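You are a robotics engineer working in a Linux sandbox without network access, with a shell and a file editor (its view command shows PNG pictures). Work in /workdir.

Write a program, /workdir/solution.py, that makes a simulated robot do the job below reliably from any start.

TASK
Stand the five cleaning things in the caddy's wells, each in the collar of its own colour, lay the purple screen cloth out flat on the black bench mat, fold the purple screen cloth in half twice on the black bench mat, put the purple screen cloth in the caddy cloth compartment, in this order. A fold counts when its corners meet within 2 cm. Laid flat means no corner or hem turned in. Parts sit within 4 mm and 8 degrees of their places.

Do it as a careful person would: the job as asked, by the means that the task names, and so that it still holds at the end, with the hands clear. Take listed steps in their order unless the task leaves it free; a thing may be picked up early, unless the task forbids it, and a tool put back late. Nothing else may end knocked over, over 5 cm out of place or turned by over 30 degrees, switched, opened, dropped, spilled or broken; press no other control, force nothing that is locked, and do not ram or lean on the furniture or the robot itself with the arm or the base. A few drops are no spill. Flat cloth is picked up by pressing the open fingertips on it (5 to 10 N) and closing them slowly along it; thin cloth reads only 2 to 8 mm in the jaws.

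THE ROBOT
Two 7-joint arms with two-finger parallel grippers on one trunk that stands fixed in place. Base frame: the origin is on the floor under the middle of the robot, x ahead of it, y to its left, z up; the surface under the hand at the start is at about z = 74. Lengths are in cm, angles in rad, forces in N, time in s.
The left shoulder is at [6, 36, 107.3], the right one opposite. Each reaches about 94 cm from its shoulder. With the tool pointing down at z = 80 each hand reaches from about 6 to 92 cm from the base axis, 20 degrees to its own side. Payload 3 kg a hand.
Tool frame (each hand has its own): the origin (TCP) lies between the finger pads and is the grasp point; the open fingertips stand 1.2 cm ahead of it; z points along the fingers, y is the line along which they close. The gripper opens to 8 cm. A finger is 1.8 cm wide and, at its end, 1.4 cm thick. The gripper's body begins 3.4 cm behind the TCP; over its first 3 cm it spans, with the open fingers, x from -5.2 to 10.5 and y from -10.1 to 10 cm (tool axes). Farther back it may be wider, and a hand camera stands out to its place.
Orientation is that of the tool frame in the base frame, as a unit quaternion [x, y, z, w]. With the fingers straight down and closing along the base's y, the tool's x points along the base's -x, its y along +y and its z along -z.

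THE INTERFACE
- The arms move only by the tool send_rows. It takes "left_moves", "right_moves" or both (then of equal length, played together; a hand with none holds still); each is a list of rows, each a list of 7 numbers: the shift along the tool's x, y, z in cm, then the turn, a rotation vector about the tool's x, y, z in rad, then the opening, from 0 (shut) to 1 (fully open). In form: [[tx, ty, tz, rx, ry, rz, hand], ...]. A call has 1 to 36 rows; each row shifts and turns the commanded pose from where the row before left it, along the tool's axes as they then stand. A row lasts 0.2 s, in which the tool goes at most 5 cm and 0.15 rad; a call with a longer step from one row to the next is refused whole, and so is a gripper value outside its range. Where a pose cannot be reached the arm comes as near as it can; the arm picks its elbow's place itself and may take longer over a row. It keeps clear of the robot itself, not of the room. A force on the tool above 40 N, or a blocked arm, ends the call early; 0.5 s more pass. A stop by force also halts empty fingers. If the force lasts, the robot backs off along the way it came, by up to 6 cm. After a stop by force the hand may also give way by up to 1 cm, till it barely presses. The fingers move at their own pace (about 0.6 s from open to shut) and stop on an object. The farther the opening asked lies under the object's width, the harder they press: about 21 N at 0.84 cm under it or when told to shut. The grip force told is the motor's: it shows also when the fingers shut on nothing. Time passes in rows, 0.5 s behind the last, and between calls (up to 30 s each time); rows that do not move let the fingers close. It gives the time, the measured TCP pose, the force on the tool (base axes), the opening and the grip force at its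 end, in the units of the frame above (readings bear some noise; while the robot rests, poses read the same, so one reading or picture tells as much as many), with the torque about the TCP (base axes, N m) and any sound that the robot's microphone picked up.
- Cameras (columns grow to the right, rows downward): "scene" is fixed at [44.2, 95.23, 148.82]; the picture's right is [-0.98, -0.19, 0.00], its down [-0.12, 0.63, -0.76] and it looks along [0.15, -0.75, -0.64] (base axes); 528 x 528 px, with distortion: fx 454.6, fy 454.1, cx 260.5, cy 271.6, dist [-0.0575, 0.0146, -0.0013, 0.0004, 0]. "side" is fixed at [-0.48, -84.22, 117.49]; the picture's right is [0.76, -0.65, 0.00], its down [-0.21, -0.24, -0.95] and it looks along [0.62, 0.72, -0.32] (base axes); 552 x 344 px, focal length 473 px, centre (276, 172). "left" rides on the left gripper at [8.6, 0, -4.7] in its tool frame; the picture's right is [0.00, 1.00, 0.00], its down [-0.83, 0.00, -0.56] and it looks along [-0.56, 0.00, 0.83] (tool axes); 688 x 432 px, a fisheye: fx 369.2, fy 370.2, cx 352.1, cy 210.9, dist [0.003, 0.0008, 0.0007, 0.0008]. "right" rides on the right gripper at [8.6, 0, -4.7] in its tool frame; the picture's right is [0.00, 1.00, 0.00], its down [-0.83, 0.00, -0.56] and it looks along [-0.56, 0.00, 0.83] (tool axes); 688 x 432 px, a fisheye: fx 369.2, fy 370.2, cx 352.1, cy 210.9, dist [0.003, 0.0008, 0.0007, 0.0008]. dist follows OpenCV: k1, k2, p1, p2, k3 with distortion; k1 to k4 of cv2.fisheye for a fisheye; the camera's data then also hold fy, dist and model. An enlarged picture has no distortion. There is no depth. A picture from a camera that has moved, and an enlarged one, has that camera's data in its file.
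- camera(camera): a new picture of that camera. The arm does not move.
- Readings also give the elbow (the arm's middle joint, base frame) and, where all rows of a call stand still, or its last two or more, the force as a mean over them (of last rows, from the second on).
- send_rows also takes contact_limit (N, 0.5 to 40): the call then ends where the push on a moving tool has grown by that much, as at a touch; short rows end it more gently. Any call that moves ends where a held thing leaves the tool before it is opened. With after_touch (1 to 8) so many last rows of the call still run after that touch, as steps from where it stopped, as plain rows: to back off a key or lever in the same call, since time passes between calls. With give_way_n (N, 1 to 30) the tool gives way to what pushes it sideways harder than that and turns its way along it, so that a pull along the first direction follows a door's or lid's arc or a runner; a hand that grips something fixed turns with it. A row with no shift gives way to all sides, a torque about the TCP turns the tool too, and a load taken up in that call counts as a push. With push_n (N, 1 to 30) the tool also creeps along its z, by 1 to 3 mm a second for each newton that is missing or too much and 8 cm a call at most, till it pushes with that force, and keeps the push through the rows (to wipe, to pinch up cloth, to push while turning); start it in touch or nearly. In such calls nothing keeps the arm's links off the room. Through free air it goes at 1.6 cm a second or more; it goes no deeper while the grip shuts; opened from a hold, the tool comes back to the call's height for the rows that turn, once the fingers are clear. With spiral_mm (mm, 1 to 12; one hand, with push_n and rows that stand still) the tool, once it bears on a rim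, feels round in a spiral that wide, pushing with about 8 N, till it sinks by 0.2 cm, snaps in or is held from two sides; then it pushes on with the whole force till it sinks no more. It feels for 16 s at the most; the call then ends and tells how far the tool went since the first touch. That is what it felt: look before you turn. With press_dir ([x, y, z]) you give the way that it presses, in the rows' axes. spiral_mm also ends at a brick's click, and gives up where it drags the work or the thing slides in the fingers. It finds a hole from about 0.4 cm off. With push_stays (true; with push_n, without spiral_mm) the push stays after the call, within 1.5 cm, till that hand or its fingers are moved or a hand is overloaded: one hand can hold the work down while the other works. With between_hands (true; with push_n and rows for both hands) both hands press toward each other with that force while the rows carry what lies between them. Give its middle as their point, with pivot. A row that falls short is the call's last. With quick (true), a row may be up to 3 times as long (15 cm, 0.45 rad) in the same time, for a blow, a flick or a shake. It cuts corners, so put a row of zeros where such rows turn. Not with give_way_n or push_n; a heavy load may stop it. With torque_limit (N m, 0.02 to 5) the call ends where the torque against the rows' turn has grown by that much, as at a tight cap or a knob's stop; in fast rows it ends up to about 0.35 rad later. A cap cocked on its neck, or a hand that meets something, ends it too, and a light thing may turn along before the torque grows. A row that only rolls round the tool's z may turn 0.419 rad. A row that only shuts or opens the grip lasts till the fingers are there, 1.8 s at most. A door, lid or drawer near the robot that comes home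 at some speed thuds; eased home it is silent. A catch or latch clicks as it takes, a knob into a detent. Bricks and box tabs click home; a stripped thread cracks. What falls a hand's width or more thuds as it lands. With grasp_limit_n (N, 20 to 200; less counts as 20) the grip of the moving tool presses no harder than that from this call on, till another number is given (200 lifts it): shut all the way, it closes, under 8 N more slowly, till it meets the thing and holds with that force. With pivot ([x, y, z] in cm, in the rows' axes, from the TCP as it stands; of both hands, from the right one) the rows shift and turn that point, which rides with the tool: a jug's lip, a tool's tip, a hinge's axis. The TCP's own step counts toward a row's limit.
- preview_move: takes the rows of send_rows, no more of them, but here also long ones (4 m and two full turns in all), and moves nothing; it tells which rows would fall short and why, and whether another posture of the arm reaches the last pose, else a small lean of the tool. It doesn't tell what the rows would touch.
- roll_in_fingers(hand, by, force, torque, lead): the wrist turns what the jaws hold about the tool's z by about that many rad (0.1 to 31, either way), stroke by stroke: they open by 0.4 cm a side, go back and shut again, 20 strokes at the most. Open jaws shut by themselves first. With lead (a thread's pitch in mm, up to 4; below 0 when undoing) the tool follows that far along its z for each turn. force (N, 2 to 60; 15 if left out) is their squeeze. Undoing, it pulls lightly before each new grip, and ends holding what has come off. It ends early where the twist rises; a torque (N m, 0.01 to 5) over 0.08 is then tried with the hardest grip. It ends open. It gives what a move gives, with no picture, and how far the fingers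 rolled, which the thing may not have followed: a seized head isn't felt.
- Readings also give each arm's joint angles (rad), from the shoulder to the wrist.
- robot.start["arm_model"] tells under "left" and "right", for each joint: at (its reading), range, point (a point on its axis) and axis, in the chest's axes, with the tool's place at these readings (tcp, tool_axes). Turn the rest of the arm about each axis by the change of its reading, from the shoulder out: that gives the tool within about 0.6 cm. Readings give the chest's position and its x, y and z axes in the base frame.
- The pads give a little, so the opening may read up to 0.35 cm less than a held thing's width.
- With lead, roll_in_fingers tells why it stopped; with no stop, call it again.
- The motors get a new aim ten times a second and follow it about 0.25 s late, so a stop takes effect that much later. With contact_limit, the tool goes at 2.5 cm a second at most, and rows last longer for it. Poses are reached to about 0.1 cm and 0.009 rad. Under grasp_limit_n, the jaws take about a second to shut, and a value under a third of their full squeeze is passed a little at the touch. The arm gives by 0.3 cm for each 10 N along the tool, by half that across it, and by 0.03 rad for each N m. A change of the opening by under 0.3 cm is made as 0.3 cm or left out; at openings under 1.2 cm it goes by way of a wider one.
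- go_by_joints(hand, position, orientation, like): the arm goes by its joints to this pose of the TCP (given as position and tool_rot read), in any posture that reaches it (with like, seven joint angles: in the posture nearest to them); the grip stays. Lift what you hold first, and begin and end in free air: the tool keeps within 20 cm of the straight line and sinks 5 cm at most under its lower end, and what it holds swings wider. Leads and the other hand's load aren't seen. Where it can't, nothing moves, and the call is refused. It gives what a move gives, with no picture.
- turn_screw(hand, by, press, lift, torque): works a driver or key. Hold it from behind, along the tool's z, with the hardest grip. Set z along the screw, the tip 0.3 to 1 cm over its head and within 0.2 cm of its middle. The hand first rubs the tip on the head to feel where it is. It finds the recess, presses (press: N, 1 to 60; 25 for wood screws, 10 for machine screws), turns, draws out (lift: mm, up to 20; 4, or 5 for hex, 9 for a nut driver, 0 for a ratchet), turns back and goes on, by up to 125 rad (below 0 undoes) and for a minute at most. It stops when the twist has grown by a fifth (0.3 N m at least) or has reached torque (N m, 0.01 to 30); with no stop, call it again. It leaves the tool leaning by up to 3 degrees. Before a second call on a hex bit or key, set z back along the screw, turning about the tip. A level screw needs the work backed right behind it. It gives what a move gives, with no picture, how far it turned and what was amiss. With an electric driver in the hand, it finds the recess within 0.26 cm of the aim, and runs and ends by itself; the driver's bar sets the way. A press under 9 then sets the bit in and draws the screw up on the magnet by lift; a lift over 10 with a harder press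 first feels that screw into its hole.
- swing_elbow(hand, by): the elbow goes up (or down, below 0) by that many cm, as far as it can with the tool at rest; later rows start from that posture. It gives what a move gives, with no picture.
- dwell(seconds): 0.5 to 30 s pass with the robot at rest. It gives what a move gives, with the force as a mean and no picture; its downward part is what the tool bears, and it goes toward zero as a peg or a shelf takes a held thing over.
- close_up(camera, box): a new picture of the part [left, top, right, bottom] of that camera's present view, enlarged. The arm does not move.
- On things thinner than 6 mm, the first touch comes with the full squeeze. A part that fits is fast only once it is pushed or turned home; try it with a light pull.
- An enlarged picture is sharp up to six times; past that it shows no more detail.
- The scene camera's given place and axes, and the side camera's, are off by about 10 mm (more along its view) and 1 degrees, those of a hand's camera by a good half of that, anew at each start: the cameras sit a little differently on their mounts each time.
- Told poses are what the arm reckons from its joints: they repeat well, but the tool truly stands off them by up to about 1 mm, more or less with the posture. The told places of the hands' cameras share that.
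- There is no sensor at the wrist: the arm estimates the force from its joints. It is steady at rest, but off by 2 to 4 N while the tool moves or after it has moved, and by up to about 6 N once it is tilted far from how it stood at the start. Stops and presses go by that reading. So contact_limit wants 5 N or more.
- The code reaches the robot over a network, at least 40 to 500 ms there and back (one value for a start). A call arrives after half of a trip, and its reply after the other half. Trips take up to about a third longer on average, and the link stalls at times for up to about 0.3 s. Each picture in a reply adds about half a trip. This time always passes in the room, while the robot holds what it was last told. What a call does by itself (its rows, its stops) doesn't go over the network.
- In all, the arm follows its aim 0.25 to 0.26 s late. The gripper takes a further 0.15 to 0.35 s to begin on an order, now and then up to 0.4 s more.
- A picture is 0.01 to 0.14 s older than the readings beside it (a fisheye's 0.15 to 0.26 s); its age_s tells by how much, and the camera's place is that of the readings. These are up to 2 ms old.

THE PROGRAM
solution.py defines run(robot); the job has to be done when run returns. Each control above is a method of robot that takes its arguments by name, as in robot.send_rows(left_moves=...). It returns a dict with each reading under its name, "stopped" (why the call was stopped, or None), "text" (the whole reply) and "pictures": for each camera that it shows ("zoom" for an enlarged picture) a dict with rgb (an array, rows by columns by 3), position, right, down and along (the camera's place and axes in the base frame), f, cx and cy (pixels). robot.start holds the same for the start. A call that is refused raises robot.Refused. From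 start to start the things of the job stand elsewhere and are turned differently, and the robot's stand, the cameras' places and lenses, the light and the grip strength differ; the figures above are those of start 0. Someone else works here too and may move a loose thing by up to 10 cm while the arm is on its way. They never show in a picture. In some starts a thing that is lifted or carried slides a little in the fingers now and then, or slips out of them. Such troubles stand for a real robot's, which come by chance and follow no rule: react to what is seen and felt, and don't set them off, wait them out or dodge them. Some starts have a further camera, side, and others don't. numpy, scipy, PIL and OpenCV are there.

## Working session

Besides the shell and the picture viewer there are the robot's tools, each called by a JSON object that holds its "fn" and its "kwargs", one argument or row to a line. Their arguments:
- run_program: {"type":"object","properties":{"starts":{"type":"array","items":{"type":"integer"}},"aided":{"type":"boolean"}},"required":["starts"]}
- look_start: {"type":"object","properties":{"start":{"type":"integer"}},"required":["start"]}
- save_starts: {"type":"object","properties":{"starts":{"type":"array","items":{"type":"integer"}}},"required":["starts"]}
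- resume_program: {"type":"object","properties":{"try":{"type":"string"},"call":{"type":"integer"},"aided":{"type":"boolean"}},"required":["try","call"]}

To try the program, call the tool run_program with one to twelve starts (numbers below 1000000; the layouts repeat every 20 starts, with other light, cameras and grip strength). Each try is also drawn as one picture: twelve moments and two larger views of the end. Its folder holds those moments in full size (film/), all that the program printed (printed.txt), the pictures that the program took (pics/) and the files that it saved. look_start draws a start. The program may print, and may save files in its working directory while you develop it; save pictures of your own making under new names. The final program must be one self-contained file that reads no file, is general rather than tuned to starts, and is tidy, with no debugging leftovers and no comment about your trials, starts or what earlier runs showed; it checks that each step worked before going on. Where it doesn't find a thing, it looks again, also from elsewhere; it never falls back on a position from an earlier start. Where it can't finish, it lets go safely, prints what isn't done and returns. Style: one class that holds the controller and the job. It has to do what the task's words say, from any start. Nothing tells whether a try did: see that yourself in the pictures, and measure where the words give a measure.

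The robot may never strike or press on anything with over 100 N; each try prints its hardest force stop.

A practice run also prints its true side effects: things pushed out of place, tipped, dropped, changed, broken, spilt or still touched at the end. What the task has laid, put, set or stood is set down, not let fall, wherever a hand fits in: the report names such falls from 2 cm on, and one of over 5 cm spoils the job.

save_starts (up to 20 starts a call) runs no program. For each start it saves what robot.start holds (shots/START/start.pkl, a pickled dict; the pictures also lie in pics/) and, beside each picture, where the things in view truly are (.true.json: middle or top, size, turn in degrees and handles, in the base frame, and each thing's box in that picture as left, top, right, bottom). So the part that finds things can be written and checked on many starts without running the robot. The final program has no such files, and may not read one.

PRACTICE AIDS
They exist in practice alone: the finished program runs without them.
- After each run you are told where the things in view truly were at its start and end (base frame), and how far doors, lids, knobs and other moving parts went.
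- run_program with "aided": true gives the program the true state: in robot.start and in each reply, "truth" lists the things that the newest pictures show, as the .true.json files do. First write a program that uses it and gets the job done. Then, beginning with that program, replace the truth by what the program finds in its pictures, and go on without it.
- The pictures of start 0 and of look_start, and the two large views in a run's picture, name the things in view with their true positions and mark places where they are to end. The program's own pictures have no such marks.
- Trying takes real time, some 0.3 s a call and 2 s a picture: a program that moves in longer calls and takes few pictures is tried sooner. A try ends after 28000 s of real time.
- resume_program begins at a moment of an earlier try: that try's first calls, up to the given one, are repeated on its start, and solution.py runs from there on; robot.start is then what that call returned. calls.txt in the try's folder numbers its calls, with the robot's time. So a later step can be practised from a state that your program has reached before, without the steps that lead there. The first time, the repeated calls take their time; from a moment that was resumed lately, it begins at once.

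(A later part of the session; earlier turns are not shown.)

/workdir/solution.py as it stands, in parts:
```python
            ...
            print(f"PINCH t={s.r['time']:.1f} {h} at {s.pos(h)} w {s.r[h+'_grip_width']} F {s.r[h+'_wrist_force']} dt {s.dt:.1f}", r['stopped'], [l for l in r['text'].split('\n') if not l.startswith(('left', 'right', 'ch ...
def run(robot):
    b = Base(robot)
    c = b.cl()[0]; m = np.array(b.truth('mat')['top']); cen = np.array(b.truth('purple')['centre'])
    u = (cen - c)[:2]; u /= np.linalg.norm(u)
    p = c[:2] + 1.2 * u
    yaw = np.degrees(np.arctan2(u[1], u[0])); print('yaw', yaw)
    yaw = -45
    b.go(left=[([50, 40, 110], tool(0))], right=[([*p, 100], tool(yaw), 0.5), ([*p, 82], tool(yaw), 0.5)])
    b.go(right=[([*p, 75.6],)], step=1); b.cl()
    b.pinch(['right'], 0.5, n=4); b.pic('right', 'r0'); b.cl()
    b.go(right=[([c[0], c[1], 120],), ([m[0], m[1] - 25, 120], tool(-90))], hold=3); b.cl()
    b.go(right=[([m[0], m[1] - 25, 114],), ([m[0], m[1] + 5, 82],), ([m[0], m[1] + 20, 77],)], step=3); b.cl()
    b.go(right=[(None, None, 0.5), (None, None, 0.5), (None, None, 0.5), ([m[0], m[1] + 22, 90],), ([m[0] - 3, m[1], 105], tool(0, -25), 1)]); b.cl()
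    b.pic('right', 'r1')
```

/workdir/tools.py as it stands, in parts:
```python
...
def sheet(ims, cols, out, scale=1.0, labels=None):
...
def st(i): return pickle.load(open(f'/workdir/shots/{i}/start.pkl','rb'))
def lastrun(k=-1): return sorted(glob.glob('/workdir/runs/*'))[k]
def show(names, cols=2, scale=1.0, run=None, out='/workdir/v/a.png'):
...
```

View /workdir/v/a.png

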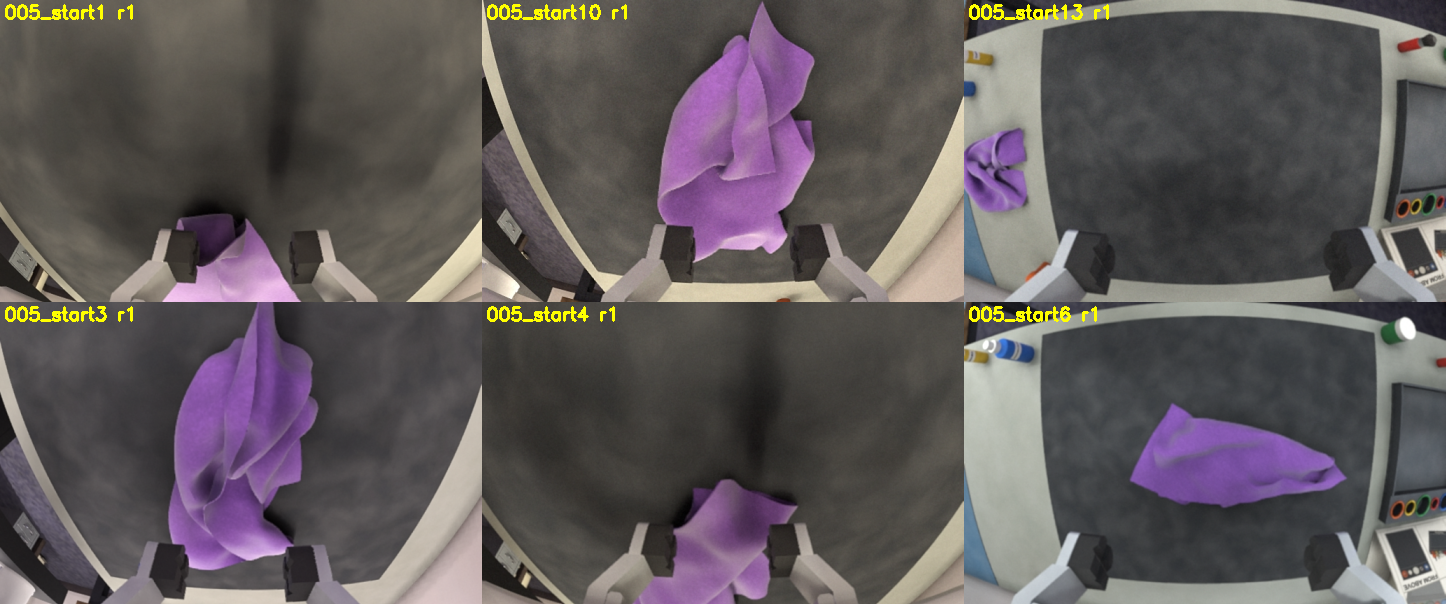

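```bash
cd /workdir; mkdir -p src
cat > src/00_head.py <<'EOF'
"""Stock the screen-care caddy: five things into their wells, then spread, fold and stow the cloth."""
from types import SimpleNamespace

import cv2
import numpy as np
from scipy import ndimage
from scipy.optimize import least_squares
from scipy.spatial.transform import Rotation

HANDS = ("left", "right")
SIDE = {"left": 1.0, "right": -1.0}
UP = np.array([0.0, 0.0, 1.0])
BENCH = 74.0                      # height of the bench top
TIP = 1.2                         # fingertips ahead of the TCP
MAT = np.array([45.5, 58.0])      # depth and width of the bench mat


class Job:
    """The arm controller, the vision and the steps of the job."""

    def __init__(self, robot):
        self.robot = robot
        self.state = dict(robot.start)
        self.opening = {h: min(1.0, self.state[h + "_grip_width"] / 8) for h in HANDS}
        self.mount = {h: np.zeros(6) for h in HANDS}
        self.mat = None

EOF
cat > src/10_geom.py <<'EOF'
    # ------------------------------------------------------------------ geometry

    @staticmethod
    def unit(v):
        v = np.asarray(v, float)
        return v / np.maximum(np.linalg.norm(v, axis=-1, keepdims=True), 1e-9)

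    @staticmethod
    def heading(degrees):
        return np.array([np.cos(np.radians(degrees)), np.sin(np.radians(degrees))])

    @staticmethod
    def bearing(v):
        return float(np.degrees(np.arctan2(v[1], v[0])))

    @staticmethod
    def wrap(degrees, period=360.0):
        return (degrees + period / 2) % period - period / 2

    @staticmethod
    def tool(yaw=0.0, pitch=0.0, roll=0.0):
        """Tool orientation. At zero the fingers point down and close along y, with the camera on
        the robot's side; pitch leans the fingers away from the camera, roll leans them along y."""
        turn = Rotation.from_euler("ZYX", [yaw, -pitch, roll], degrees=True).as_matrix()
        return turn @ np.diag([-1.0, 1.0, -1.0])

    def on_mat(self, x, y):
        """Base coordinates of a point given from the mat's middle, along the mat's edges."""
        along = self.heading(self.mat[2])
        return self.mat[:2] + np.multiply.outer(x, along) + np.multiply.outer(y, [-along[1], along[0]])

EOF
cat > src/20_motion.py <<'EOF'
    # ------------------------------------------------------------------ arms

    def call(self, name, **arguments):
        reply = getattr(self.robot, name)(**arguments)
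        self.state.update(reply)
        return reply

    def position(self, hand):
        return np.array(self.state[hand + "_position"], float)

    def orientation(self, hand):
        return Rotation.from_quat(self.state[hand + "_tool_rot"]).as_matrix()

    def width(self, hand):
        return float(self.state[hand + "_grip_width"])

    def force(self, hand):
        return np.array(self.state[hand + "_wrist_force"], float)

    def move(self, step=4.0, turn=0.14, rest=0, options=None, **paths):
        """Lead one or both hands through waypoints (position, orientation, opening); None or a
        missing item keeps the former value. Returns why the arm stopped early, or None."""
        now = {h: (self.position(h), self.orientation(h), self.opening[h]) for h in paths}
        rows = {h: [] for h in paths}
        for k in range(max(len(path) for path in paths.values())):
            goal, count = {}, 1
            for h, path in paths.items():
                given = (*path[min(k, len(path) - 1)], None, None)
                goal[h] = [old if new is None else np.array(new, float) for old, new in zip(now[h], given)]
                angle = Rotation.from_matrix(now[h][1].T @ goal[h][1]).magnitude()
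                length = np.linalg.norm(goal[h][0] - now[h][0])
                count = max(count, int(np.ceil(length / step - 1e-6)), int(np.ceil(angle / turn - 1e-6)))
            for h in paths:
                shift = (goal[h][0] - now[h][0]) / count
                spin = Rotation.from_matrix(now[h][1].T @ goal[h][1]).as_rotvec() / count
                for i in range(count):
                    axes = now[h][1] @ Rotation.from_rotvec(spin * i).as_matrix()
                    rows[h].append([*(axes.T @ shift).tolist(), *spin.tolist(), float(goal[h][2])])
            now = goal
        for h in paths:
            rows[h] += [[0.0] * 6 + [float(now[h][2])]] * rest
        return self.send(rows, **(options or {}))

    def send(self, rows, **options):
        for first in range(0, len(next(iter(rows.values()))), 36):
            part = {h + "_moves": r[first:first + 36] for h, r in rows.items()}
            stopped = self.call("send_rows", **part, **options)["stopped"]
            for h in rows:
                self.opening[h] = part[h + "_moves"][-1][6]
            if stopped:
                return stopped
        return None

    def chain(self, hand, angles):
        """Joint axes, points on them and the tool pose, in the base frame, at these joint angles."""
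        model = self.robot.start["arm_model"][hand]
        turn = np.array(self.robot.start["chest axes"]).T
        shift = np.array(self.robot.start["chest position"], float)
        steps = Rotation.from_rotvec(self.unit(model["axis"]) * (angles - model["at"])[:, None]).as_matrix()
        axes, points = [], []
        for axis, point, step in zip(model["axis"], np.array(model["point"]), steps):
            axes.append(turn @ axis)
            points.append(turn @ point + shift)
            turn = turn @ step
            shift = points[-1] - turn @ point
        return np.array(axes), np.array(points), turn @ model["tcp"] + shift, turn @ np.array(model["tool_axes"]).T

EOF
cat > src/30_camera.py <<'EOF'
    # ------------------------------------------------------------------ cameras

    def view(self, camera, picture):
        axes = Rotation.from_matrix(np.array([picture["right"], picture["down"], picture["along"]]).T).as_matrix()
        return SimpleNamespace(
            camera=camera, rgb=np.asarray(picture["rgb"]), origin=np.array(picture["position"], float), axes=axes,
            focal=np.array([picture["f"], picture.get("fy", picture["f"])], float),
            centre=np.array([picture["cx"], picture["cy"]], float),
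            model=picture.get("model"), dist=np.array(picture.get("dist", [0.0] * 5), float))

    def look(self, camera):
        return self.view(camera, self.call("camera", camera=camera)["pictures"][camera])

    def camera_pose(self, view, mount=None):
        """Place and axes of a view's camera, with the error of its mount taken out."""
        mount = self.mount.get(view.camera, np.zeros(6)) if mount is None else mount
        return view.origin + view.axes @ mount[:3], view.axes @ Rotation.from_rotvec(mount[3:]).as_matrix()

    def project(self, view, points, mount=None):
        origin, axes = self.camera_pose(view, mount)
        local = (np.asarray(points, float) - origin) @ axes
        off_axis = np.maximum(np.hypot(local[..., 0], local[..., 1]), 1e-9)
        if view.model == "fisheye":
            angle = np.arctan2(off_axis, local[..., 2])
            radius = angle * np.polyval([*view.dist[3::-1], 1.0], angle ** 2)
        else:
            radius = np.minimum(off_axis / np.maximum(local[..., 2], 1e-3), 3.0)
            radius = radius * np.polyval([view.dist[1], view.dist[0], 1.0], radius ** 2)
        return local[..., :2] * (radius / off_axis)[..., None] * view.focal + view.centre

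    def rays(self, view, pixels):
        flat = (np.asarray(pixels, float) - view.centre) / view.focal
        radius = np.maximum(np.linalg.norm(flat, axis=-1), 1e-9)
        terms = view.dist[3::-1] if view.model == "fisheye" else view.dist[1::-1]
        true = radius
        for _ in range(5):
            true = radius / np.polyval([*terms, 1.0], true ** 2)
        angle = true if view.model == "fisheye" else np.arctan(true)
        local = np.concatenate([flat * (np.sin(angle) / radius)[..., None], np.cos(angle)[..., None]], -1)
        return local @ self.camera_pose(view)[1].T

    def on_level(self, view, pixels, height=BENCH):
        """Where the pixels' rays meet a level plane."""
        origin, rays = self.camera_pose(view)[0], self.rays(view, pixels)
        return origin + rays * ((height - origin[2]) / np.minimum(rays[..., 2:], -1e-3))

    @staticmethod
    def in_picture(view, pixels, margin=2):
        size = np.array(view.rgb.shape[1::-1])
        return np.all((pixels >= margin) & (pixels <= size - 1 - margin), axis=-1)

    @staticmethod
    def sample(image, pixels):
        pixels = np.asarray(pixels, float)
        return ndimage.map_coordinates(image, [pixels[..., 1], pixels[..., 0]], order=1, mode="nearest")

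    def clear_of_fingers(self, view, pixels):
        """Pixels that lie in the picture and outside the part of it that the open fingers may fill."""
        offset = (pixels - view.centre) / view.focal
        fingers = (offset[..., 1] > 0.2) & (np.abs(offset[..., 0]) > 0.27)
        return self.in_picture(view, pixels) & ~(fingers & (view.camera in HANDS))

    def from_above(self, view, image, low, high, cell, height=BENCH):
        """The image as a map of a level plane (rows along x, columns along y) and the part of it seen."""
        x, y = np.meshgrid(np.arange(low[0], high[0], cell), np.arange(low[1], high[1], cell), indexing="ij")
        pixels = self.project(view, np.stack([x, y, np.full_like(x, height)], -1)).astype(np.float32)
        return cv2.remap(image, pixels, None, cv2.INTER_LINEAR), self.clear_of_fingers(view, pixels)

    @staticmethod
    def grey(view):
        return view.rgb.astype(np.float32).mean(axis=2)

    # ------------------------------------------------------------------ the mat and the cameras' mounts

    def find_mat(self, views):
        """Middle and turn of the dark rectangle with a light border; also how well it matches."""
        low, high, cell = np.array([15.0, -70.0]), np.array([115.0, 70.0]), 0.5
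        total = count = 0.0
        for view in views:
            level, seen = self.from_above(view, np.log(self.grey(view) + 10), low, high, cell)
            total, count = total + level * seen, count + seen
        seen = (count > 0).astype(np.float32)
        level = (total / np.maximum(count, 1)).astype(np.float32)
        best = (-np.inf, None)
        span = np.arange(-76, 77) * cell
        for turn in range(-12, 13, 2):
            along = self.heading(turn)
            x = np.abs(np.add.outer(span * along[0], span * along[1])) - MAT[0] / 2
            y = np.abs(np.add.outer(-span * along[1], span * along[0])) - MAT[1] / 2
            outside = np.maximum(x, y)
            means = []
            for band in ((outside > 0.3) & (outside < 2.5), (outside < -0.3) & (outside > -2.5)):
                band = band.astype(np.float32) / band.sum()
                weight = cv2.filter2D(seen, -1, band, borderType=cv2.BORDER_CONSTANT)
                means.append(cv2.filter2D(level, -1, band, borderType=cv2.BORDER_CONSTANT) / np.maximum(weight, 1e-3))
            score = np.where(weight > 0.3, (means[0] - means[1]) * np.sqrt(np.abs(weight)), 0)
            cell_index = np.unravel_index(score.argmax(), score.shape)
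            if score[cell_index] > best[0]:
                best = (score[cell_index], np.array([*(low + np.array(cell_index) * cell), turn]))
        return best[1], best[0]

    def mat_edges(self, view, reach):
        """Pixels on the mat's outline, found within reach (cm) of where it is expected, and their edges."""
        grey = cv2.GaussianBlur(self.grey(view), (0, 0), 0.8)
        found, edges = [], []
        for edge, (axis, sign) in enumerate([(0, -1), (0, 1), (1, -1), (1, 1)]):
            local = np.zeros((2, 50, 41))
            local[axis] = sign * (MAT[axis] / 2 + np.linspace(-reach, reach, 41))
            local[1 - axis] = np.linspace(-1, 1, 50)[:, None] * (MAT[1 - axis] / 2 - 2)
            pixels = self.project(view, np.dstack([self.on_mat(*local), np.full((50, 41), BENCH)]))
            for line, profile in zip(pixels, self.sample(grey, pixels)):
                dark, light = profile[:5].mean(), profile[-5:].mean()
                rising = np.flatnonzero(np.diff((profile > (dark + light) / 2).astype(int)))
                if len(rising) == 1 and light > 1.5 * dark and self.clear_of_fingers(view, line).all():
                    k = rising[0]
                    share = ((dark + light) / 2 - profile[k]) / (profile[k + 1] - profile[k])
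                    found.append(line[k] + share * (line[k + 1] - line[k]))
                    edges.append(edge)
        return np.reshape(found, (-1, 2)), np.array(edges, int)

    def fit_mounts(self, views):
        """Fit the mat's place and both cameras' mounts to the mat's outline in all views."""
        prior = np.array([0.5, 0.5, 0.5, 0.012, 0.012, 0.012] * 2)

        def misfit(values):
            self.mat = values[:3]
            self.mount = {"left": values[4:10], "right": values[10:16]}
            along = self.heading(self.mat[2])
            normals = np.array([-along, along, [along[1], -along[0]], [-along[1], along[0]]])
            parts = [values[4:] / prior * 0.3]
            for view, (pixels, edges) in zip(views, outlines):
                points = self.on_level(view, pixels)
                beyond = np.sum((points[:, :2] - self.mat[:2]) * normals[edges], 1) - MAT[edges // 2] / 2 - values[3]
                parts.append(beyond * 300 / np.linalg.norm(points - view.origin, axis=1))
            return np.concatenate(parts)

        values = np.concatenate([self.mat, [0.0], self.mount["left"], self.mount["right"]])
        for reach in (2.5, 1.2, 0.8):
            outlines = [self.mat_edges(view, reach) for view in views]
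            values = least_squares(misfit, values, loss="soft_l1", x_scale=np.r_[1, 1, 1, 1, prior]).x
        errors = misfit(values)[12:]
        return float(np.median(np.abs(errors))) if len(errors) > 100 else np.inf

EOF
cat > dev.py <<'EOF'
import sys, glob, pickle, json, time, numpy as np
def source(): return ''.join(open(f).read() for f in sorted(glob.glob('/workdir/src/*.py')))
def load():
    src=source(); open('/workdir/_job.py','w').write(src)
    import importlib, _job
    importlib.reload(_job); return _job
class Fake:
    def __init__(s,i): s.start=pickle.load(open(f'/workdir/shots/{i}/start.pkl','rb'))
def truth0(i):
    d={}
    for f in glob.glob(f'/workdir/shots/{i}/pics/*.true.json'):
        for o in json.load(open(f))['things']: d[o['name']]=o
    return d
EOF
python3 -c "
from dev import *
J=load()
for i in range(20):
    j=J.Job(Fake(i)); t=time.time()
    vs=[j.view(h,j.state['pictures'][h]) for h in J.HANDS]
    m,s=j.find_mat(vs); j.mat=m; e=j.fit_mounts(vs)
    print(i,m,round(s,2),np.round(j.mat,2),truth0(i)['black bench mat']['top'],round(e,2),round(time.time()-t,2))
"
```

```text
0 [ 18.5 -19.    0. ] 0.8 [ 15.85 -19.55   0.42] [66.5, -4.0, 74.0] inf 0.31
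1 [72.  -3.5  0. ] 0.68 [71.7  -3.58  0.37] [71.5, -4.0, 74.0] 0.07 0.33
2 [66.  1.  0.] 0.55 [ 7.223e+01 -1.800e+00 -6.000e-02] [66.4, 1.0, 74.0] inf 0.44
3 [22.5 40.5  0. ] 0.78 [23.97 38.82  4.68] [71.4, 11.0, 74.0] inf 0.37
4 [66.   0.5  0. ] 0.54 [66.3   0.59 -0.18] [66.4, 1.0, 74.0] 0.09 0.33
5 [62.5 -9.   0. ] 0.65 [61.47 -8.57  0.28] [61.5, -9.0, 74.0] 0.07 0.29
6 [61.  -4.5  0. ] 0.65 [61.54 -4.22 -0.14] [61.5, -4.0, 74.0] 0.07 0.31
7 [67.5  1.   2. ] 0.58 [66.63  0.47 -0.52] [66.4, 1.0, 74.0] 0.07 0.33
8 [61.5 -4.   0. ] 0.59 [61.45 -3.99 -0.48] [61.5, -4.0, 74.0] 0.09 0.28
9 [57. -9.  0.] 0.68 [56.91 -9.02  0.23] [56.4, -9.0, 74.0] 0.08 0.32
10 [23.  40.5  0. ] 0.81 [46.79 39.89  7.62] [71.4, 11.0, 74.0] inf 0.38
11 [67.  1. -2.] 0.58 [66.36  1.05 -0.31] [66.4, 1.0, 74.0] 0.08 0.32
12 [71.5  5.5  0. ] 0.64 [72.02  5.38 -0.32] [71.4, 6.0, 74.0] 0.07 0.34
13 [ 17.5 -18.    0. ] 0.8 [ -77.22 -154.03    0.31] [66.5, -9.0, 74.0] inf 0.38
14 [66.5  1.   0. ] 0.6 [66.66  1.31  0.3 ] [66.4, 1.0, 74.0] 0.07 0.3
15 [65.  1.  0.] 0.57 [65.47  0.75  0.4 ] [66.4, 1.0, 74.0] 0.06 0.32
16 [66.5  0.5  0. ] 0.66 [66.25  0.63  0.08] [66.4, 1.0, 74.0] 0.05 0.36
17 [62.  -4.5  0. ] 0.53 [61.75 -3.91  0.44] [61.5, -4.0, 74.0] 0.08 0.34
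18 [66.5  1.   0. ] 0.6 [ 6.623e+01  1.130e+00 -4.000e-02] [66.4, 1.0, 74.0] 0.08 0.3
19 [72.   5.5  0. ] 0.67 [71.75  5.82 -0.25] [71.4, 6.0, 74.0] 0.07 0.31
```

```bash
cd /workdir; python3 - <<'EOF'
s=open('src/30_camera.py').read()
a=s.index("            x = np.abs(np.add.outer(span * along[0]"); b=s.index("            cell_index = np.unravel")
s=s[:a]+'''            local = [np.add.outer(span * along[0], span * along[1]), np.add.outer(-span * along[1], span * along[0])]
            score = 0.0
            for axis, sign in EDGES:
                beyond = sign * local[axis] - MAT[axis] / 2
                beside = np.abs(local[1 - axis]) < MAT[1 - axis] / 2
                means, shares = [], []
                for middle in (1.2, -1.2):
                    band = ((np.abs(beyond - middle) < 1.1) & beside).astype(np.float32)
                    share, light = (cv2.filter2D(m, -1, band / band.sum(), borderType=cv2.BORDER_CONSTANT)
                                    for m in (seen, level))
                    means.append(light / np.maximum(share, 1e-3))
                    shares.append(np.clip(3 * share, 0, 1))
                score = score + np.minimum(*shares) * (np.tanh(1.5 * (means[0] - means[1])) - 0.25)
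'''+s[b:]
s=s.replace("for edge, (axis, sign) in enumerate([(0, -1), (0, 1), (1, -1), (1, 1)]):","for edge, (axis, sign) in enumerate(EDGES):")
s=s.replace("for turn in range(-12, 13, 2):","for turn in range(-12, 13, 3):")
open('src/30_camera.py','w').write(s)
s=open('src/00_head.py').read()
s=s.replace("depth and width of the bench mat\n","depth and width of the bench mat\nEDGES = ((0, -1), (0, 1), (1, -1), (1, 1))\n")
open('src/00_head.py','w').write(s)
EOF
python3 -c "
from dev import *
J=load()
for i in range(20):
    j=J.Job(Fake(i)); t=time.time()
    vs=[j.view(h,j.state['pictures'][h]) for h in J.HANDS]
    m,s=j.find_mat(vs); j.mat=m; e=j.fit_mounts(vs)
    print(i,round(s,2),np.round(j.mat[:2]-truth0(i)['black bench mat']['top'][:2],1),round(e,2),round(time.time()-t,1),end=' | ')
"
cat > harness.py <<'EOF'

# ---- dev harness
import pickle, time, sys
class Dev(Job):
    def __init__(s, robot):
        s.logf = open('log.txt', 'w'); s.k = 0; s.calls = 0
        super().__init__(robot)
    def log(s, *a):
        a = [np.round(x, 2).tolist() if isinstance(x, np.ndarray) else round(float(x), 2) if isinstance(x, (float, np.floating)) else x for x in a]
        print(f"[{s.calls} t{s.state['time']:.0f}]", *a, file=s.logf, flush=True)
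    def call(s, name, **kw):
        s.calls += 1
        r = super().call(name, **kw)
        if r.get('stopped'): s.log('STOP', r['stopped'][:130])
        odd = [l[:160] for l in r['text'].split('\n') if 'short' in l]
        if odd and name != 'preview_move': s.log('NOTE', odd)
        return r
    def look(s, camera, name=None):
        v = super().look(camera)
        d = dict(vars(v)); d['state'] = {k: x for k, x in s.state.items() if k not in ('pictures', 'text', 'arm_model')}
        d['mount'] = {h: m.copy() for h, m in s.mount.items()}; d['mat'] = s.mat
        rgb = d.pop('rgb'); d['png'] = cv2.imencode('.png', rgb)[1] if name else None
        d['call'] = s.calls
        pickle.dump(d, open((name or f'v{s.calls:03d}_{camera}') + '.pkl', 'wb'))
        return v
    def truth(s, key):
        for t in s.state.get('truth', []):
            if key in t['name']: return t
    def cl(s, tag=''):
        t = s.truth('purple')
        if t: s.log('   cloth', tag, t['own_corners'], t.get('lies_open'), t.get('top_z')); return np.array(t['own_corners'])
    def st(s, tag=''):
        s.log(tag, *[x for h in HANDS for x in (h[0], s.position(h), s.width(h), s.force(h))])
EOF
cat >> dev.py <<'EOF'
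def build(exp):
    open('/workdir/solution.py','w').write(source().split('\ndef run(robot)')[0]+open('/workdir/harness.py').read()+'\n'+open(exp).read())
from types import SimpleNamespace
import cv2, os
from PIL import Image
def loadview(path):
    d=pickle.load(open(path,'rb'))
    if d.get('png') is not None: d['rgb']=cv2.imdecode(d['png'],cv2.IMREAD_COLOR)
    return SimpleNamespace(**d)
def runs(n=None):
    al=sorted(glob.glob('/workdir/runs/*'))
    n=n or int(os.path.basename(al[-1])[:3])
    return sorted([d for d in al if int(os.path.basename(d)[:3])==n],key=lambda d:int(d.split('start')[-1].split('_')[0]))
def showv(paths,cols=3,scale=0.7,out='/workdir/v/a.png'):
    from tools import sheet
    paths=[p for p in paths if os.path.exists(p)]
    sheet([loadview(p).rgb for p in paths],cols,out,scale,[p.split('start')[-1].replace('.pkl','') for p in paths])
if __name__=='__main__': build(sys.argv[1])
EOF
sed -i "s/d\['png'\] = cv2.imencode('.png', rgb)\[1\] if name else None/d['png'] = cv2.imencode('.png', rgb)[1]/" harness.py
df -h /workdir | tail -1; du -sh runs
cat > exp1.py <<'EOF'
def run(robot):
    j = Dev(robot); T = j.tool
    j.move(left=[([52, 20, 108], T(0, -15))], right=[([52, -20, 108], T(0, -15))], rest=1)
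    vs = [j.look(h, 'c0' + h) for h in HANDS]
    j.mat, sc = j.find_mat(vs); j.log('mat', j.mat, sc, j.truth('mat'))
    P = lambda x, y, z: [*j.on_mat(x, y), z]
    poses = [((-14, 22, 92), (45, -20)), ((-12, 20, 90), (-50, -25)), ((-14, 23, 88), (0, -45)), ((-8, 22, 94), (-10, 10))]
    for k, ((x, y, z), (yaw, pitch)) in enumerate(poses):
        j.move(rest=1, **{h: [(P(x, SIDE[h] * y, z + 3), T(SIDE[h] * yaw, pitch))] for h in HANDS})
        j.st()
        vs += [j.look(h, f'c{k+1}' + h) for h in HANDS]
    e = j.fit_mounts(vs); j.log('fit', e, j.mat, j.mount['left'] * [1, 1, 1, 57, 57, 57], j.mount['right'] * [1, 1, 1, 57, 57, 57])
    j.move(left=[([*j.on_mat(4, 42.5), 92], T(0, -30))], rest=1); j.look('left', 'w0')
    j.move(left=[([*j.on_mat(7, 42.5), 88], T(0, -20))], rest=1); j.look('left', 'w1')
    j.move(left=[([*j.on_mat(4, 40), 90], T(40, -10))], rest=1); j.look('left', 'w2')
    j.move(left=[([*j.on_mat(4, 45), 90], T(-40, -10))], rest=1); j.look('left', 'w3')
    j.log(j.state['truth'])
EOF
python3 dev.py exp1.py
```

```text
0 1.87 [0.1 0. ] 0.07 0.5 | 1 2.08 [0.2 0.4] 0.07 0.5 | 2 1.5 [-0.3 30.7] inf 0.7 | 3 2.0 [0.  0.1] 0.07 0.6 | 4 1.64 [-0.1 -0.4] 0.09 0.6 | 5 2.05 [-0.   0.4] 0.07 0.5 | 6 2.0 [ 0.  -0.2] 0.07 0.6 | 7 1.55 [ 0.2 -0.5] 0.07 0.6 | 8 1.87 [-0.1  0. ] 0.09 0.5 | 9 1.94 [ 0.5 -0. ] 0.08 0.6 | 10 2.11 [-0.2  0.5] 0.08 0.6 | 11 1.56 [-0.  0.] 0.08 0.6 | 12 2.01 [ 0.6 -0.6] 0.07 0.6 | 13 1.95 [-0.4  0.2] 0.07 0.6 | 14 1.67 [0.3 0.3] 0.07 0.5 | 15 1.71 [-0.9 -0.2] 0.06 0.6 | 16 1.87 [-0.2 -0.4] 0.05 0.6 | 17 1.27 [0.2 0.1] 0.08 0.6 | 18 1.65 [-0.2  0.1] 0.08 0.5 | 19 2.08 [ 0.3 -0.2] 0.07 0.6 | /dev/vda        252G  1.5G   80G   2% /
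85M	runs
```

{"fn": "run_program", "kwargs": {
  "starts": [0,3,9,7],
  "aided": true
}}

```text
start 0: the program ran to its end; ended at 24 s after 23 calls; force stops 0; side effects: none; picture: runs/006_start0/film.png
truly, at the start (base frame, cm): blue screen spray middle [46.2, -47.1, 79.5], turned -112.0 degrees; red screen brush middle [45.6, 38.8, 78.5], turned -114.0 degrees; green polish jar middle [47.3, 32.2, 76.9], turned 23.0 degrees; yellow swab tube middle [47.9, -37.4, 78.0], turned 66.0 degrees; orange dust blower middle [80.0, -42.7, 79.2], turned -68.0 degrees; purple screen cloth middle [64.8, -40.8, 76.1], its own corners [[56.8, -34.7, 76.5], [64.1, -39.6, 74.1], [70.8, -41.8, 74.1], [63.9, -32.5, 74.1]], 19% lying open; black bench mat top [66.5, -4.0, 74.0], turned -90.0 degrees; caddy cloth compartment top [62.6, 38.5, 74.5], turned 90.0 degrees; screen care caddy middle [65.2, 38.5, 75.5], turned -90.0 degrees
truly, at the end (base frame, cm): blue screen spray middle [46.2, -47.1, 79.5], turned -112.0 degrees; red screen brush middle [45.6, 38.8, 78.5], turned -114.0 degrees; green polish jar middle [47.3, 32.2, 76.9], turned 23.0 degrees; yellow swab tube middle [47.9, -37.4, 78.0], turned 66.0 degrees; orange dust blower middle [80.0, -42.7, 79.2], turned -68.0 degrees; purple screen cloth middle [64.8, -40.8, 76.1], its own corners [[56.8, -34.7, 76.5], [64.1, -39.6, 74.1], [70.8, -41.8, 74.1], [63.9, -32.5, 74.1]], 19% lying open; black bench mat top [66.5, -4.0, 74.0], turned -90.0 degrees; caddy cloth compartment top [62.6, 38.5, 74.5], turned 90.0 degrees; screen care caddy middle [65.2, 38.5, 75.5], turned -90.0 degrees; caddy leaflet middle [89.5, 47.3, 87.3], turned -91.0 degrees; grey replacement remote middle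 [53.7, 60.5, 74.9], turned 2.0 degrees; red tape gun middle [61.0, 71.1, 76.9], turned 0.0 degrees

start 3: the program ran to its end; ended at 31 s after 23 calls; force stops 0; side effects: none; picture: runs/006_start3/film.png
truly, at the start (base frame, cm): blue screen spray middle [52.3, -22.3, 79.5], turned 48.0 degrees; red screen brush middle [54.4, 56.0, 78.5], turned -82.0 degrees; green polish jar middle [53.0, 45.2, 76.9], turned -123.0 degrees; yellow swab tube middle [55.7, -29.6, 78.0], turned 136.0 degrees; orange dust blower middle [80.6, -28.7, 79.2], turned 29.0 degrees; purple screen cloth middle [70.9, -33.5, 75.9], its own corners [[67.1, -23.6, 76.6], [70.9, -31.4, 74.1], [77.2, -35.2, 74.1], [69.5, -25.7, 77.5]], 21% lying open; black bench mat top [71.4, 11.0, 74.0], turned -90.0 degrees; caddy cloth compartment top [67.6, 53.5, 74.5], turned 90.0 degrees; screen care caddy middle [70.2, 53.5, 75.5], turned -90.0 degrees
truly, at the end (base frame, cm): blue screen spray middle [52.3, -22.3, 79.5], turned 48.0 degrees; red screen brush middle [54.4, 56.0, 78.5], turned -82.0 degrees; green polish jar middle [53.0, 45.2, 76.9], turned -123.0 degrees; yellow swab tube middle [55.7, -29.6, 78.0], turned 136.0 degrees; orange dust blower middle [80.6, -28.7, 79.2], turned 29.0 degrees; purple screen cloth middle [70.9, -33.5, 75.9], its own corners [[67.1, -23.6, 76.6], [70.9, -31.4, 74.1], [77.2, -35.2, 74.1], [69.5, -25.7, 77.5]], 21% lying open; black bench mat top [71.4, 11.0, 74.0], turned -90.0 degrees; caddy cloth compartment top [67.6, 53.5, 74.5], turned 90.0 degrees; screen care caddy middle [70.2, 53.5, 75.5], turned -90.0 degrees; caddy leaflet middle [94.6, 64.0, 87.3], turned -90.0 degrees; grey replacement remote middle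 [58.7, 75.5, 74.9], turned 2.0 degrees; red tape gun middle [66.0, 86.1, 76.9], turned 0.0 degrees

start 9: the program ran to its end; ended at 22 s after 23 calls; force stops 0; side effects: none; picture: runs/006_start9/film.png
truly, at the start (base frame, cm): blue screen spray middle [36.8, -44.6, 79.5], turned 125.0 degrees; red screen brush middle [36.2, 27.3, 78.5], turned -118.0 degrees; green polish jar middle [36.5, 42.0, 76.9], turned 132.0 degrees; yellow swab tube middle [37.6, -55.0, 78.0], turned 137.0 degrees; orange dust blower middle [70.1, -44.0, 79.2], turned 25.0 degrees; purple screen cloth middle [54.7, -46.4, 76.6], its own corners [[47.6, -37.8, 75.5], [53.1, -46.2, 74.1], [62.5, -48.9, 74.2], [48.9, -40.2, 77.5]], 16% lying open; black bench mat top [56.4, -9.0, 74.0], turned -90.0 degrees; caddy cloth compartment top [52.6, 33.5, 74.5], turned 90.0 degrees
truly, at the end (base frame, cm): blue screen spray middle [36.8, -44.6, 79.5], turned 125.0 degrees; red screen brush middle [36.2, 27.3, 78.5], turned -118.0 degrees; green polish jar middle [36.5, 42.0, 76.9], turned 132.0 degrees; yellow swab tube middle [37.6, -55.0, 78.0], turned 137.0 degrees; orange dust blower middle [70.1, -44.0, 79.2], turned 25.0 degrees; purple screen cloth middle [54.7, -46.4, 76.6], its own corners [[47.6, -37.8, 75.5], [53.1, -46.2, 74.1], [62.5, -48.9, 74.2], [48.9, -40.2, 77.5]], 16% lying open; black bench mat top [56.4, -9.0, 74.0], turned -90.0 degrees; caddy cloth compartment top [52.6, 33.5, 74.5], turned 90.0 degrees; screen care caddy middle [55.2, 33.5, 75.5], turned -90.0 degrees; caddy leaflet middle [79.7, 38.1, 87.3], turned -91.0 degrees; grey replacement remote middle [43.7, 55.5, 74.9], turned 2.0 degrees; red tape gun middle [51.1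, 66.0, 76.9], turned 0.0 degrees

start 7: the program ran to its end; ended at 27 s after 23 calls; force stops 0; side effects: none; picture: runs/006_start7/film.png
truly, at the start (base frame, cm): blue screen spray middle [49.1, -35.5, 79.5], turned 11.0 degrees; red screen brush middle [47.2, 45.0, 78.5], turned -73.0 degrees; green polish jar middle [45.9, 50.3, 76.9], turned 178.0 degrees; yellow swab tube middle [73.3, -47.1, 78.0], turned -119.0 degrees; orange dust blower middle [85.0, -34.5, 79.2], turned -141.0 degrees; purple screen cloth middle [60.2, -44.7, 76.0], its own corners [[55.2, -34.9, 76.9], [61.2, -42.7, 74.1], [67.1, -46.8, 74.1], [60.3, -38.4, 76.3]], 19% lying open; black bench mat top [66.4, 1.0, 74.0], turned -90.0 degrees; caddy cloth compartment top [62.6, 43.5, 74.5], turned 90.0 degrees; screen care caddy middle [65.2, 43.5, 75.5], turned -90.0 degrees
truly, at the end (base frame, cm): blue screen spray middle [49.1, -35.5, 79.5], turned 11.0 degrees; red screen brush middle [47.2, 45.0, 78.5], turned -73.0 degrees; green polish jar middle [45.9, 50.3, 76.9], turned 178.0 degrees; yellow swab tube middle [73.3, -47.1, 78.0], turned -119.0 degrees; orange dust blower middle [85.0, -34.5, 79.2], turned -141.0 degrees; purple screen cloth middle [60.2, -44.7, 76.0], its own corners [[55.2, -34.9, 76.9], [61.2, -42.7, 74.1], [67.1, -46.8, 74.1], [60.3, -38.4, 76.3]], 19% lying open; black bench mat top [66.4, 1.0, 74.0], turned -90.0 degrees; caddy cloth compartment top [62.6, 43.5, 74.5], turned 90.0 degrees; screen care caddy middle [65.2, 43.5, 75.5], turned -90.0 degrees; caddy leaflet middle [90.0, 56.2, 87.3], turned -90.0 degrees; grey replacement remote middle [53.7, 65.5, 74.9], turned 2.0 degrees; red tape gun middle [61.0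, 76.1, 76.9], turned 0.0 degrees
```

```bash
cd /workdir; grep -hE "mat|fit|STOP|NOTE" runs/006*/log.txt | cut -c1-200 | grep -v "blue screen"; python3 -c "
from dev import *
d=runs()[0]
showv([f'{d}/c{k}left.pkl' for k in range(5)]+[f'{d}/w{k}.pkl' for k in (0,2,3)],4,0.55)"
```

```text
[3 t2] mat [66.5, -4.0, 0.0] 1.96 {'name': 'black bench mat', 'top': [66.5, -4.0, 74.0], 'size': [58.0, 45.5], 'yaw': -90.0}
[15 t14] fit 0.15 [66.57, -3.98, 0.04] [-0.05, 0.36, -0.24, -0.24, -0.16, 0.26] [0.21, -0.39, 0.41, 0.13, -0.04, 0.46]
[3 t2] mat [71.0, 11.0, 0.0] 2.08 {'name': 'black bench mat', 'top': [71.4, 11.0, 74.0], 'size': [58.0, 45.5], 'yaw': -90.0}
[15 t18] fit 0.11 [71.33, 11.03, -0.03] [-0.62, 0.05, 0.12, -0.63, 0.27, 0.46] [0.5, -0.47, 0.1, -0.46, -0.31, -0.36]
[16 t22] NOTE ['left hand out of reach, approached as far as the arm can: row 7 (row 7: the arm is stretched; short by 1.9 cm and 0.052 rad)']
[18 t24] NOTE ['left hand out of reach, approached as far as the arm can: row 1 (row 1: the arm is stretched; short by 2.1 cm and 0.035 rad)']
[3 t1] mat [67.5, 0.5, 0.0] 1.7 {'name': 'black bench mat', 'top': [66.4, 1.0, 74.0], 'size': [58.0, 45.5], 'yaw': -90.0}
[15 t15] fit 0.18 [66.5, 0.94, -0.05] [-0.03, -0.36, -1.6, 0.59, -0.39, 0.04] [0.35, -0.08, 1.08, 0.05, -0.08, -0.35]
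[3 t2] mat [57.0, -9.0, 0.0] 1.57 {'name': 'black bench mat', 'top': [56.4, -9.0, 74.0], 'size': [58.0, 45.5], 'yaw': -90.0}
[15 t13] fit 0.17 [56.47, -9.05, -0.09] [-0.26, 0.04, -0.14, 0.68, 0.34, -0.1] [0.08, -0.39, -1.47, 0.12, -0.29, 0.21]
```

View /workdir/v/a.png

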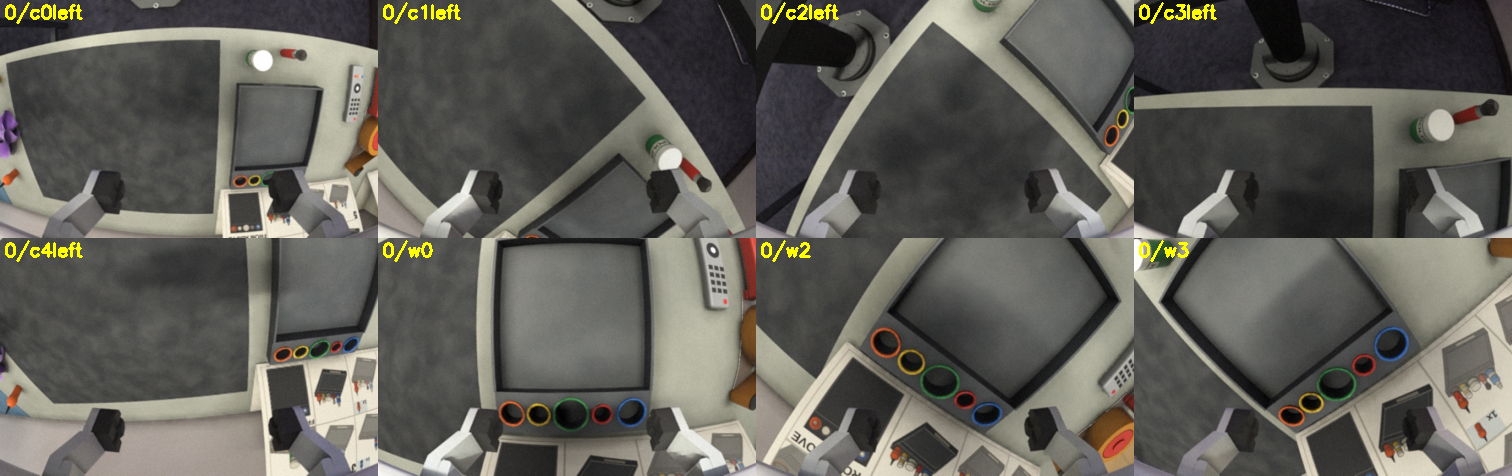

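```bash
cd /workdir; cat > t1.py <<'EOF'
from dev import *
from tools import sheet
from scipy.spatial.transform import Rotation
J=load()
ims=[];lab=[];ims2=[]
for d in runs(6):
    i=int(d.split('start')[-1]); j=J.Job(Fake(i)); w=loadview(d+'/w0.pkl'); j.mount=w.mount; j.mat=w.mat
    for h in J.HANDS:
        v=loadview(f'{d}/c1{h}.pkl'); j.state.update(v.state)
        y,z=np.meshgrid(np.arange(-6.5,6.5,0.02),np.arange(2,-1.5,-0.02))
        R=j.orientation(h)
        if i==0: print(R.T@(v.origin-j.position(h)), R.T@v.axes)
        P=j.position(h)+np.stack([np.full_like(y,0.9),y,z],-1)@R.T
        im=cv2.remap(v.rgb,j.project(v,P).astype(np.float32),None,cv2.INTER_CUBIC)
        im=np.clip((im/255.)**0.6*255,0,255).astype(np.uint8)
        for yy in (-4,4): im[:,int((yy+6.5)/0.02)]=[255,0,0]
        im[int((2-1.2)/0.02)]=[255,0,0]
        ims.append(im);lab.append(f'{i}{h}')
    for n in ('w1','w2'):
        v=loadview(f'{d}/{n}.pkl'); c=j.on_mat(8.8,42.5)
        im,_=j.from_above(v,v.rgb,c-[3,10.5],c+[3,10.5],0.03,77.2); im=im.copy()
        im[100]=255; im[:,350]=255
        ims2.append(im)
sheet(ims+ims2[:4],2,'v/a.png',1,lab+['']*4)
EOF
python3 t1.py
```

```text
[ 8.56149776  0.01127563 -4.74093123] [[ 1.57034122e-03 -8.25793180e-01 -5.63970883e-01]
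 [ 9.99998459e-01  1.73959539e-03  2.37233501e-04]
 [ 7.85175341e-04 -5.63970387e-01  8.25794639e-01]]
[ 8.61249072  0.03768621 -4.78434774] [[ 3.48550893e-03 -8.26593085e-01 -5.62789235e-01]
 [ 9.99993925e-01  2.85912467e-03  1.99391708e-03]
 [-3.90734816e-05 -5.62792766e-01  8.26598029e-01]]
```

View /workdir/v/a.png

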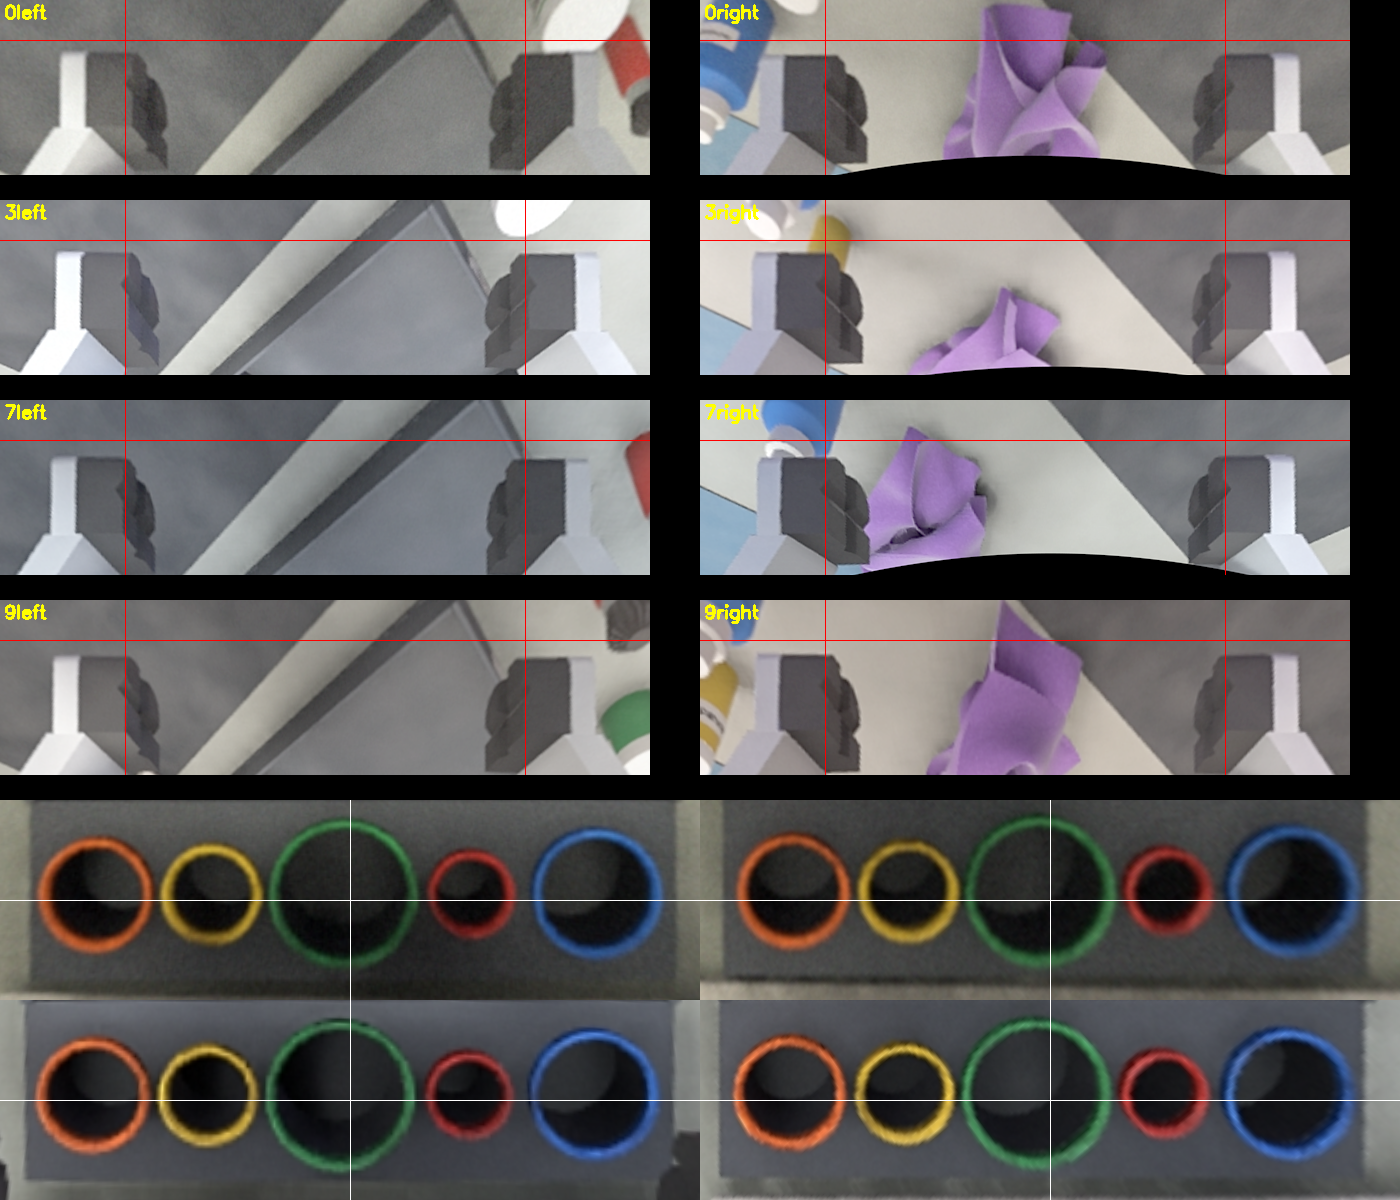

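```bash
cd /workdir; cat >> src/30_camera.py <<'EOF'
    def survey(self):
        """Find the mat, then calibrate both hand cameras on its outline from several poses."""
        for x, y, z, pitch in ((52, 20, 108, -15), (46, 22, 118, -8), (58, 26, 116, -15)):
            self.move(rest=1, **{h: [([x, SIDE[h] * y, z], self.tool(0, pitch), 1.0)] for h in HANDS})
            views = [self.look(h) for h in HANDS]
            self.mat, match = self.find_mat(views)
            if match > 1.0 and self.fit_mounts(views) < 0.6:
                break
        else:
            raise Unfinished("the bench mat was not found")
        for x, y, z, yaw, pitch in ((-14, 22, 95, 45, -20), (-12, 20, 93, -50, -25), (-14, 23, 92, 0, -45),
                                    (-8, 22, 97, -10, 10)):
            self.move(rest=1, **{h: [([*self.on_mat(x, SIDE[h] * y), z], self.tool(SIDE[h] * yaw, pitch))]
                                 for h in HANDS})
            views += [self.look(h) for h in HANDS]
        if self.fit_mounts(views) > 0.6:
            raise Unfinished("the hand cameras could not be calibrated")

EOF
python3 - <<'EOF'
s=open('/workdir/src/00_head.py').read()
s=s.replace("\n\nclass Job:",'\n\nUnfinished = RuntimeError           # raised where a step cannot be completed\n\n\nclass Job:')
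open('/workdir/src/00_head.py','w').write(s)
s=open('/workdir/harness.py').read()
s=s.replace('''        v = super().look(camera)
''','''        return s.keep(super().look(camera), camera, name)
    def zoom(s, camera, box, name):
        return s.keep(s.view(camera, s.call('close_up', camera=camera, box=box)['pictures']['zoom']), camera, name)
    def keep(s, v, camera, name):
''')
open('/workdir/harness.py','w').write(s)
EOF
cat > exp1.py <<'EOF'
def run(robot):
    j = Dev(robot); T = j.tool
    j.survey(); j.log(j.mat)
    for key, h, yaw in (('green', 'left', 20), ('red screen', 'left', 30), ('yellow', 'right', -70), ('blue', 'right', -20), ('orange', 'right', -20)):
        c = np.array([t for t in robot.start['truth'] if key in t['name']][0]['centre'])
        p = c[:2] - j.heading(yaw) * 11
        j.move(rest=1, **{h: [([*j.position(h)[:2], 100],), ([*p, 100], T(yaw, 25)), ([*p, 88], T(yaw, 25))]})
        v = j.look(h, key[:3]); u = j.project(v, c); j.log(key, c, u)
        j.zoom(h, [int(u[0] - 110), max(0, int(u[1] - 110)), int(u[0] + 110), int(u[1] + 110)], key[:3] + 'z')
EOF
python3 dev.py exp1.py
```

```text
(no output)
```

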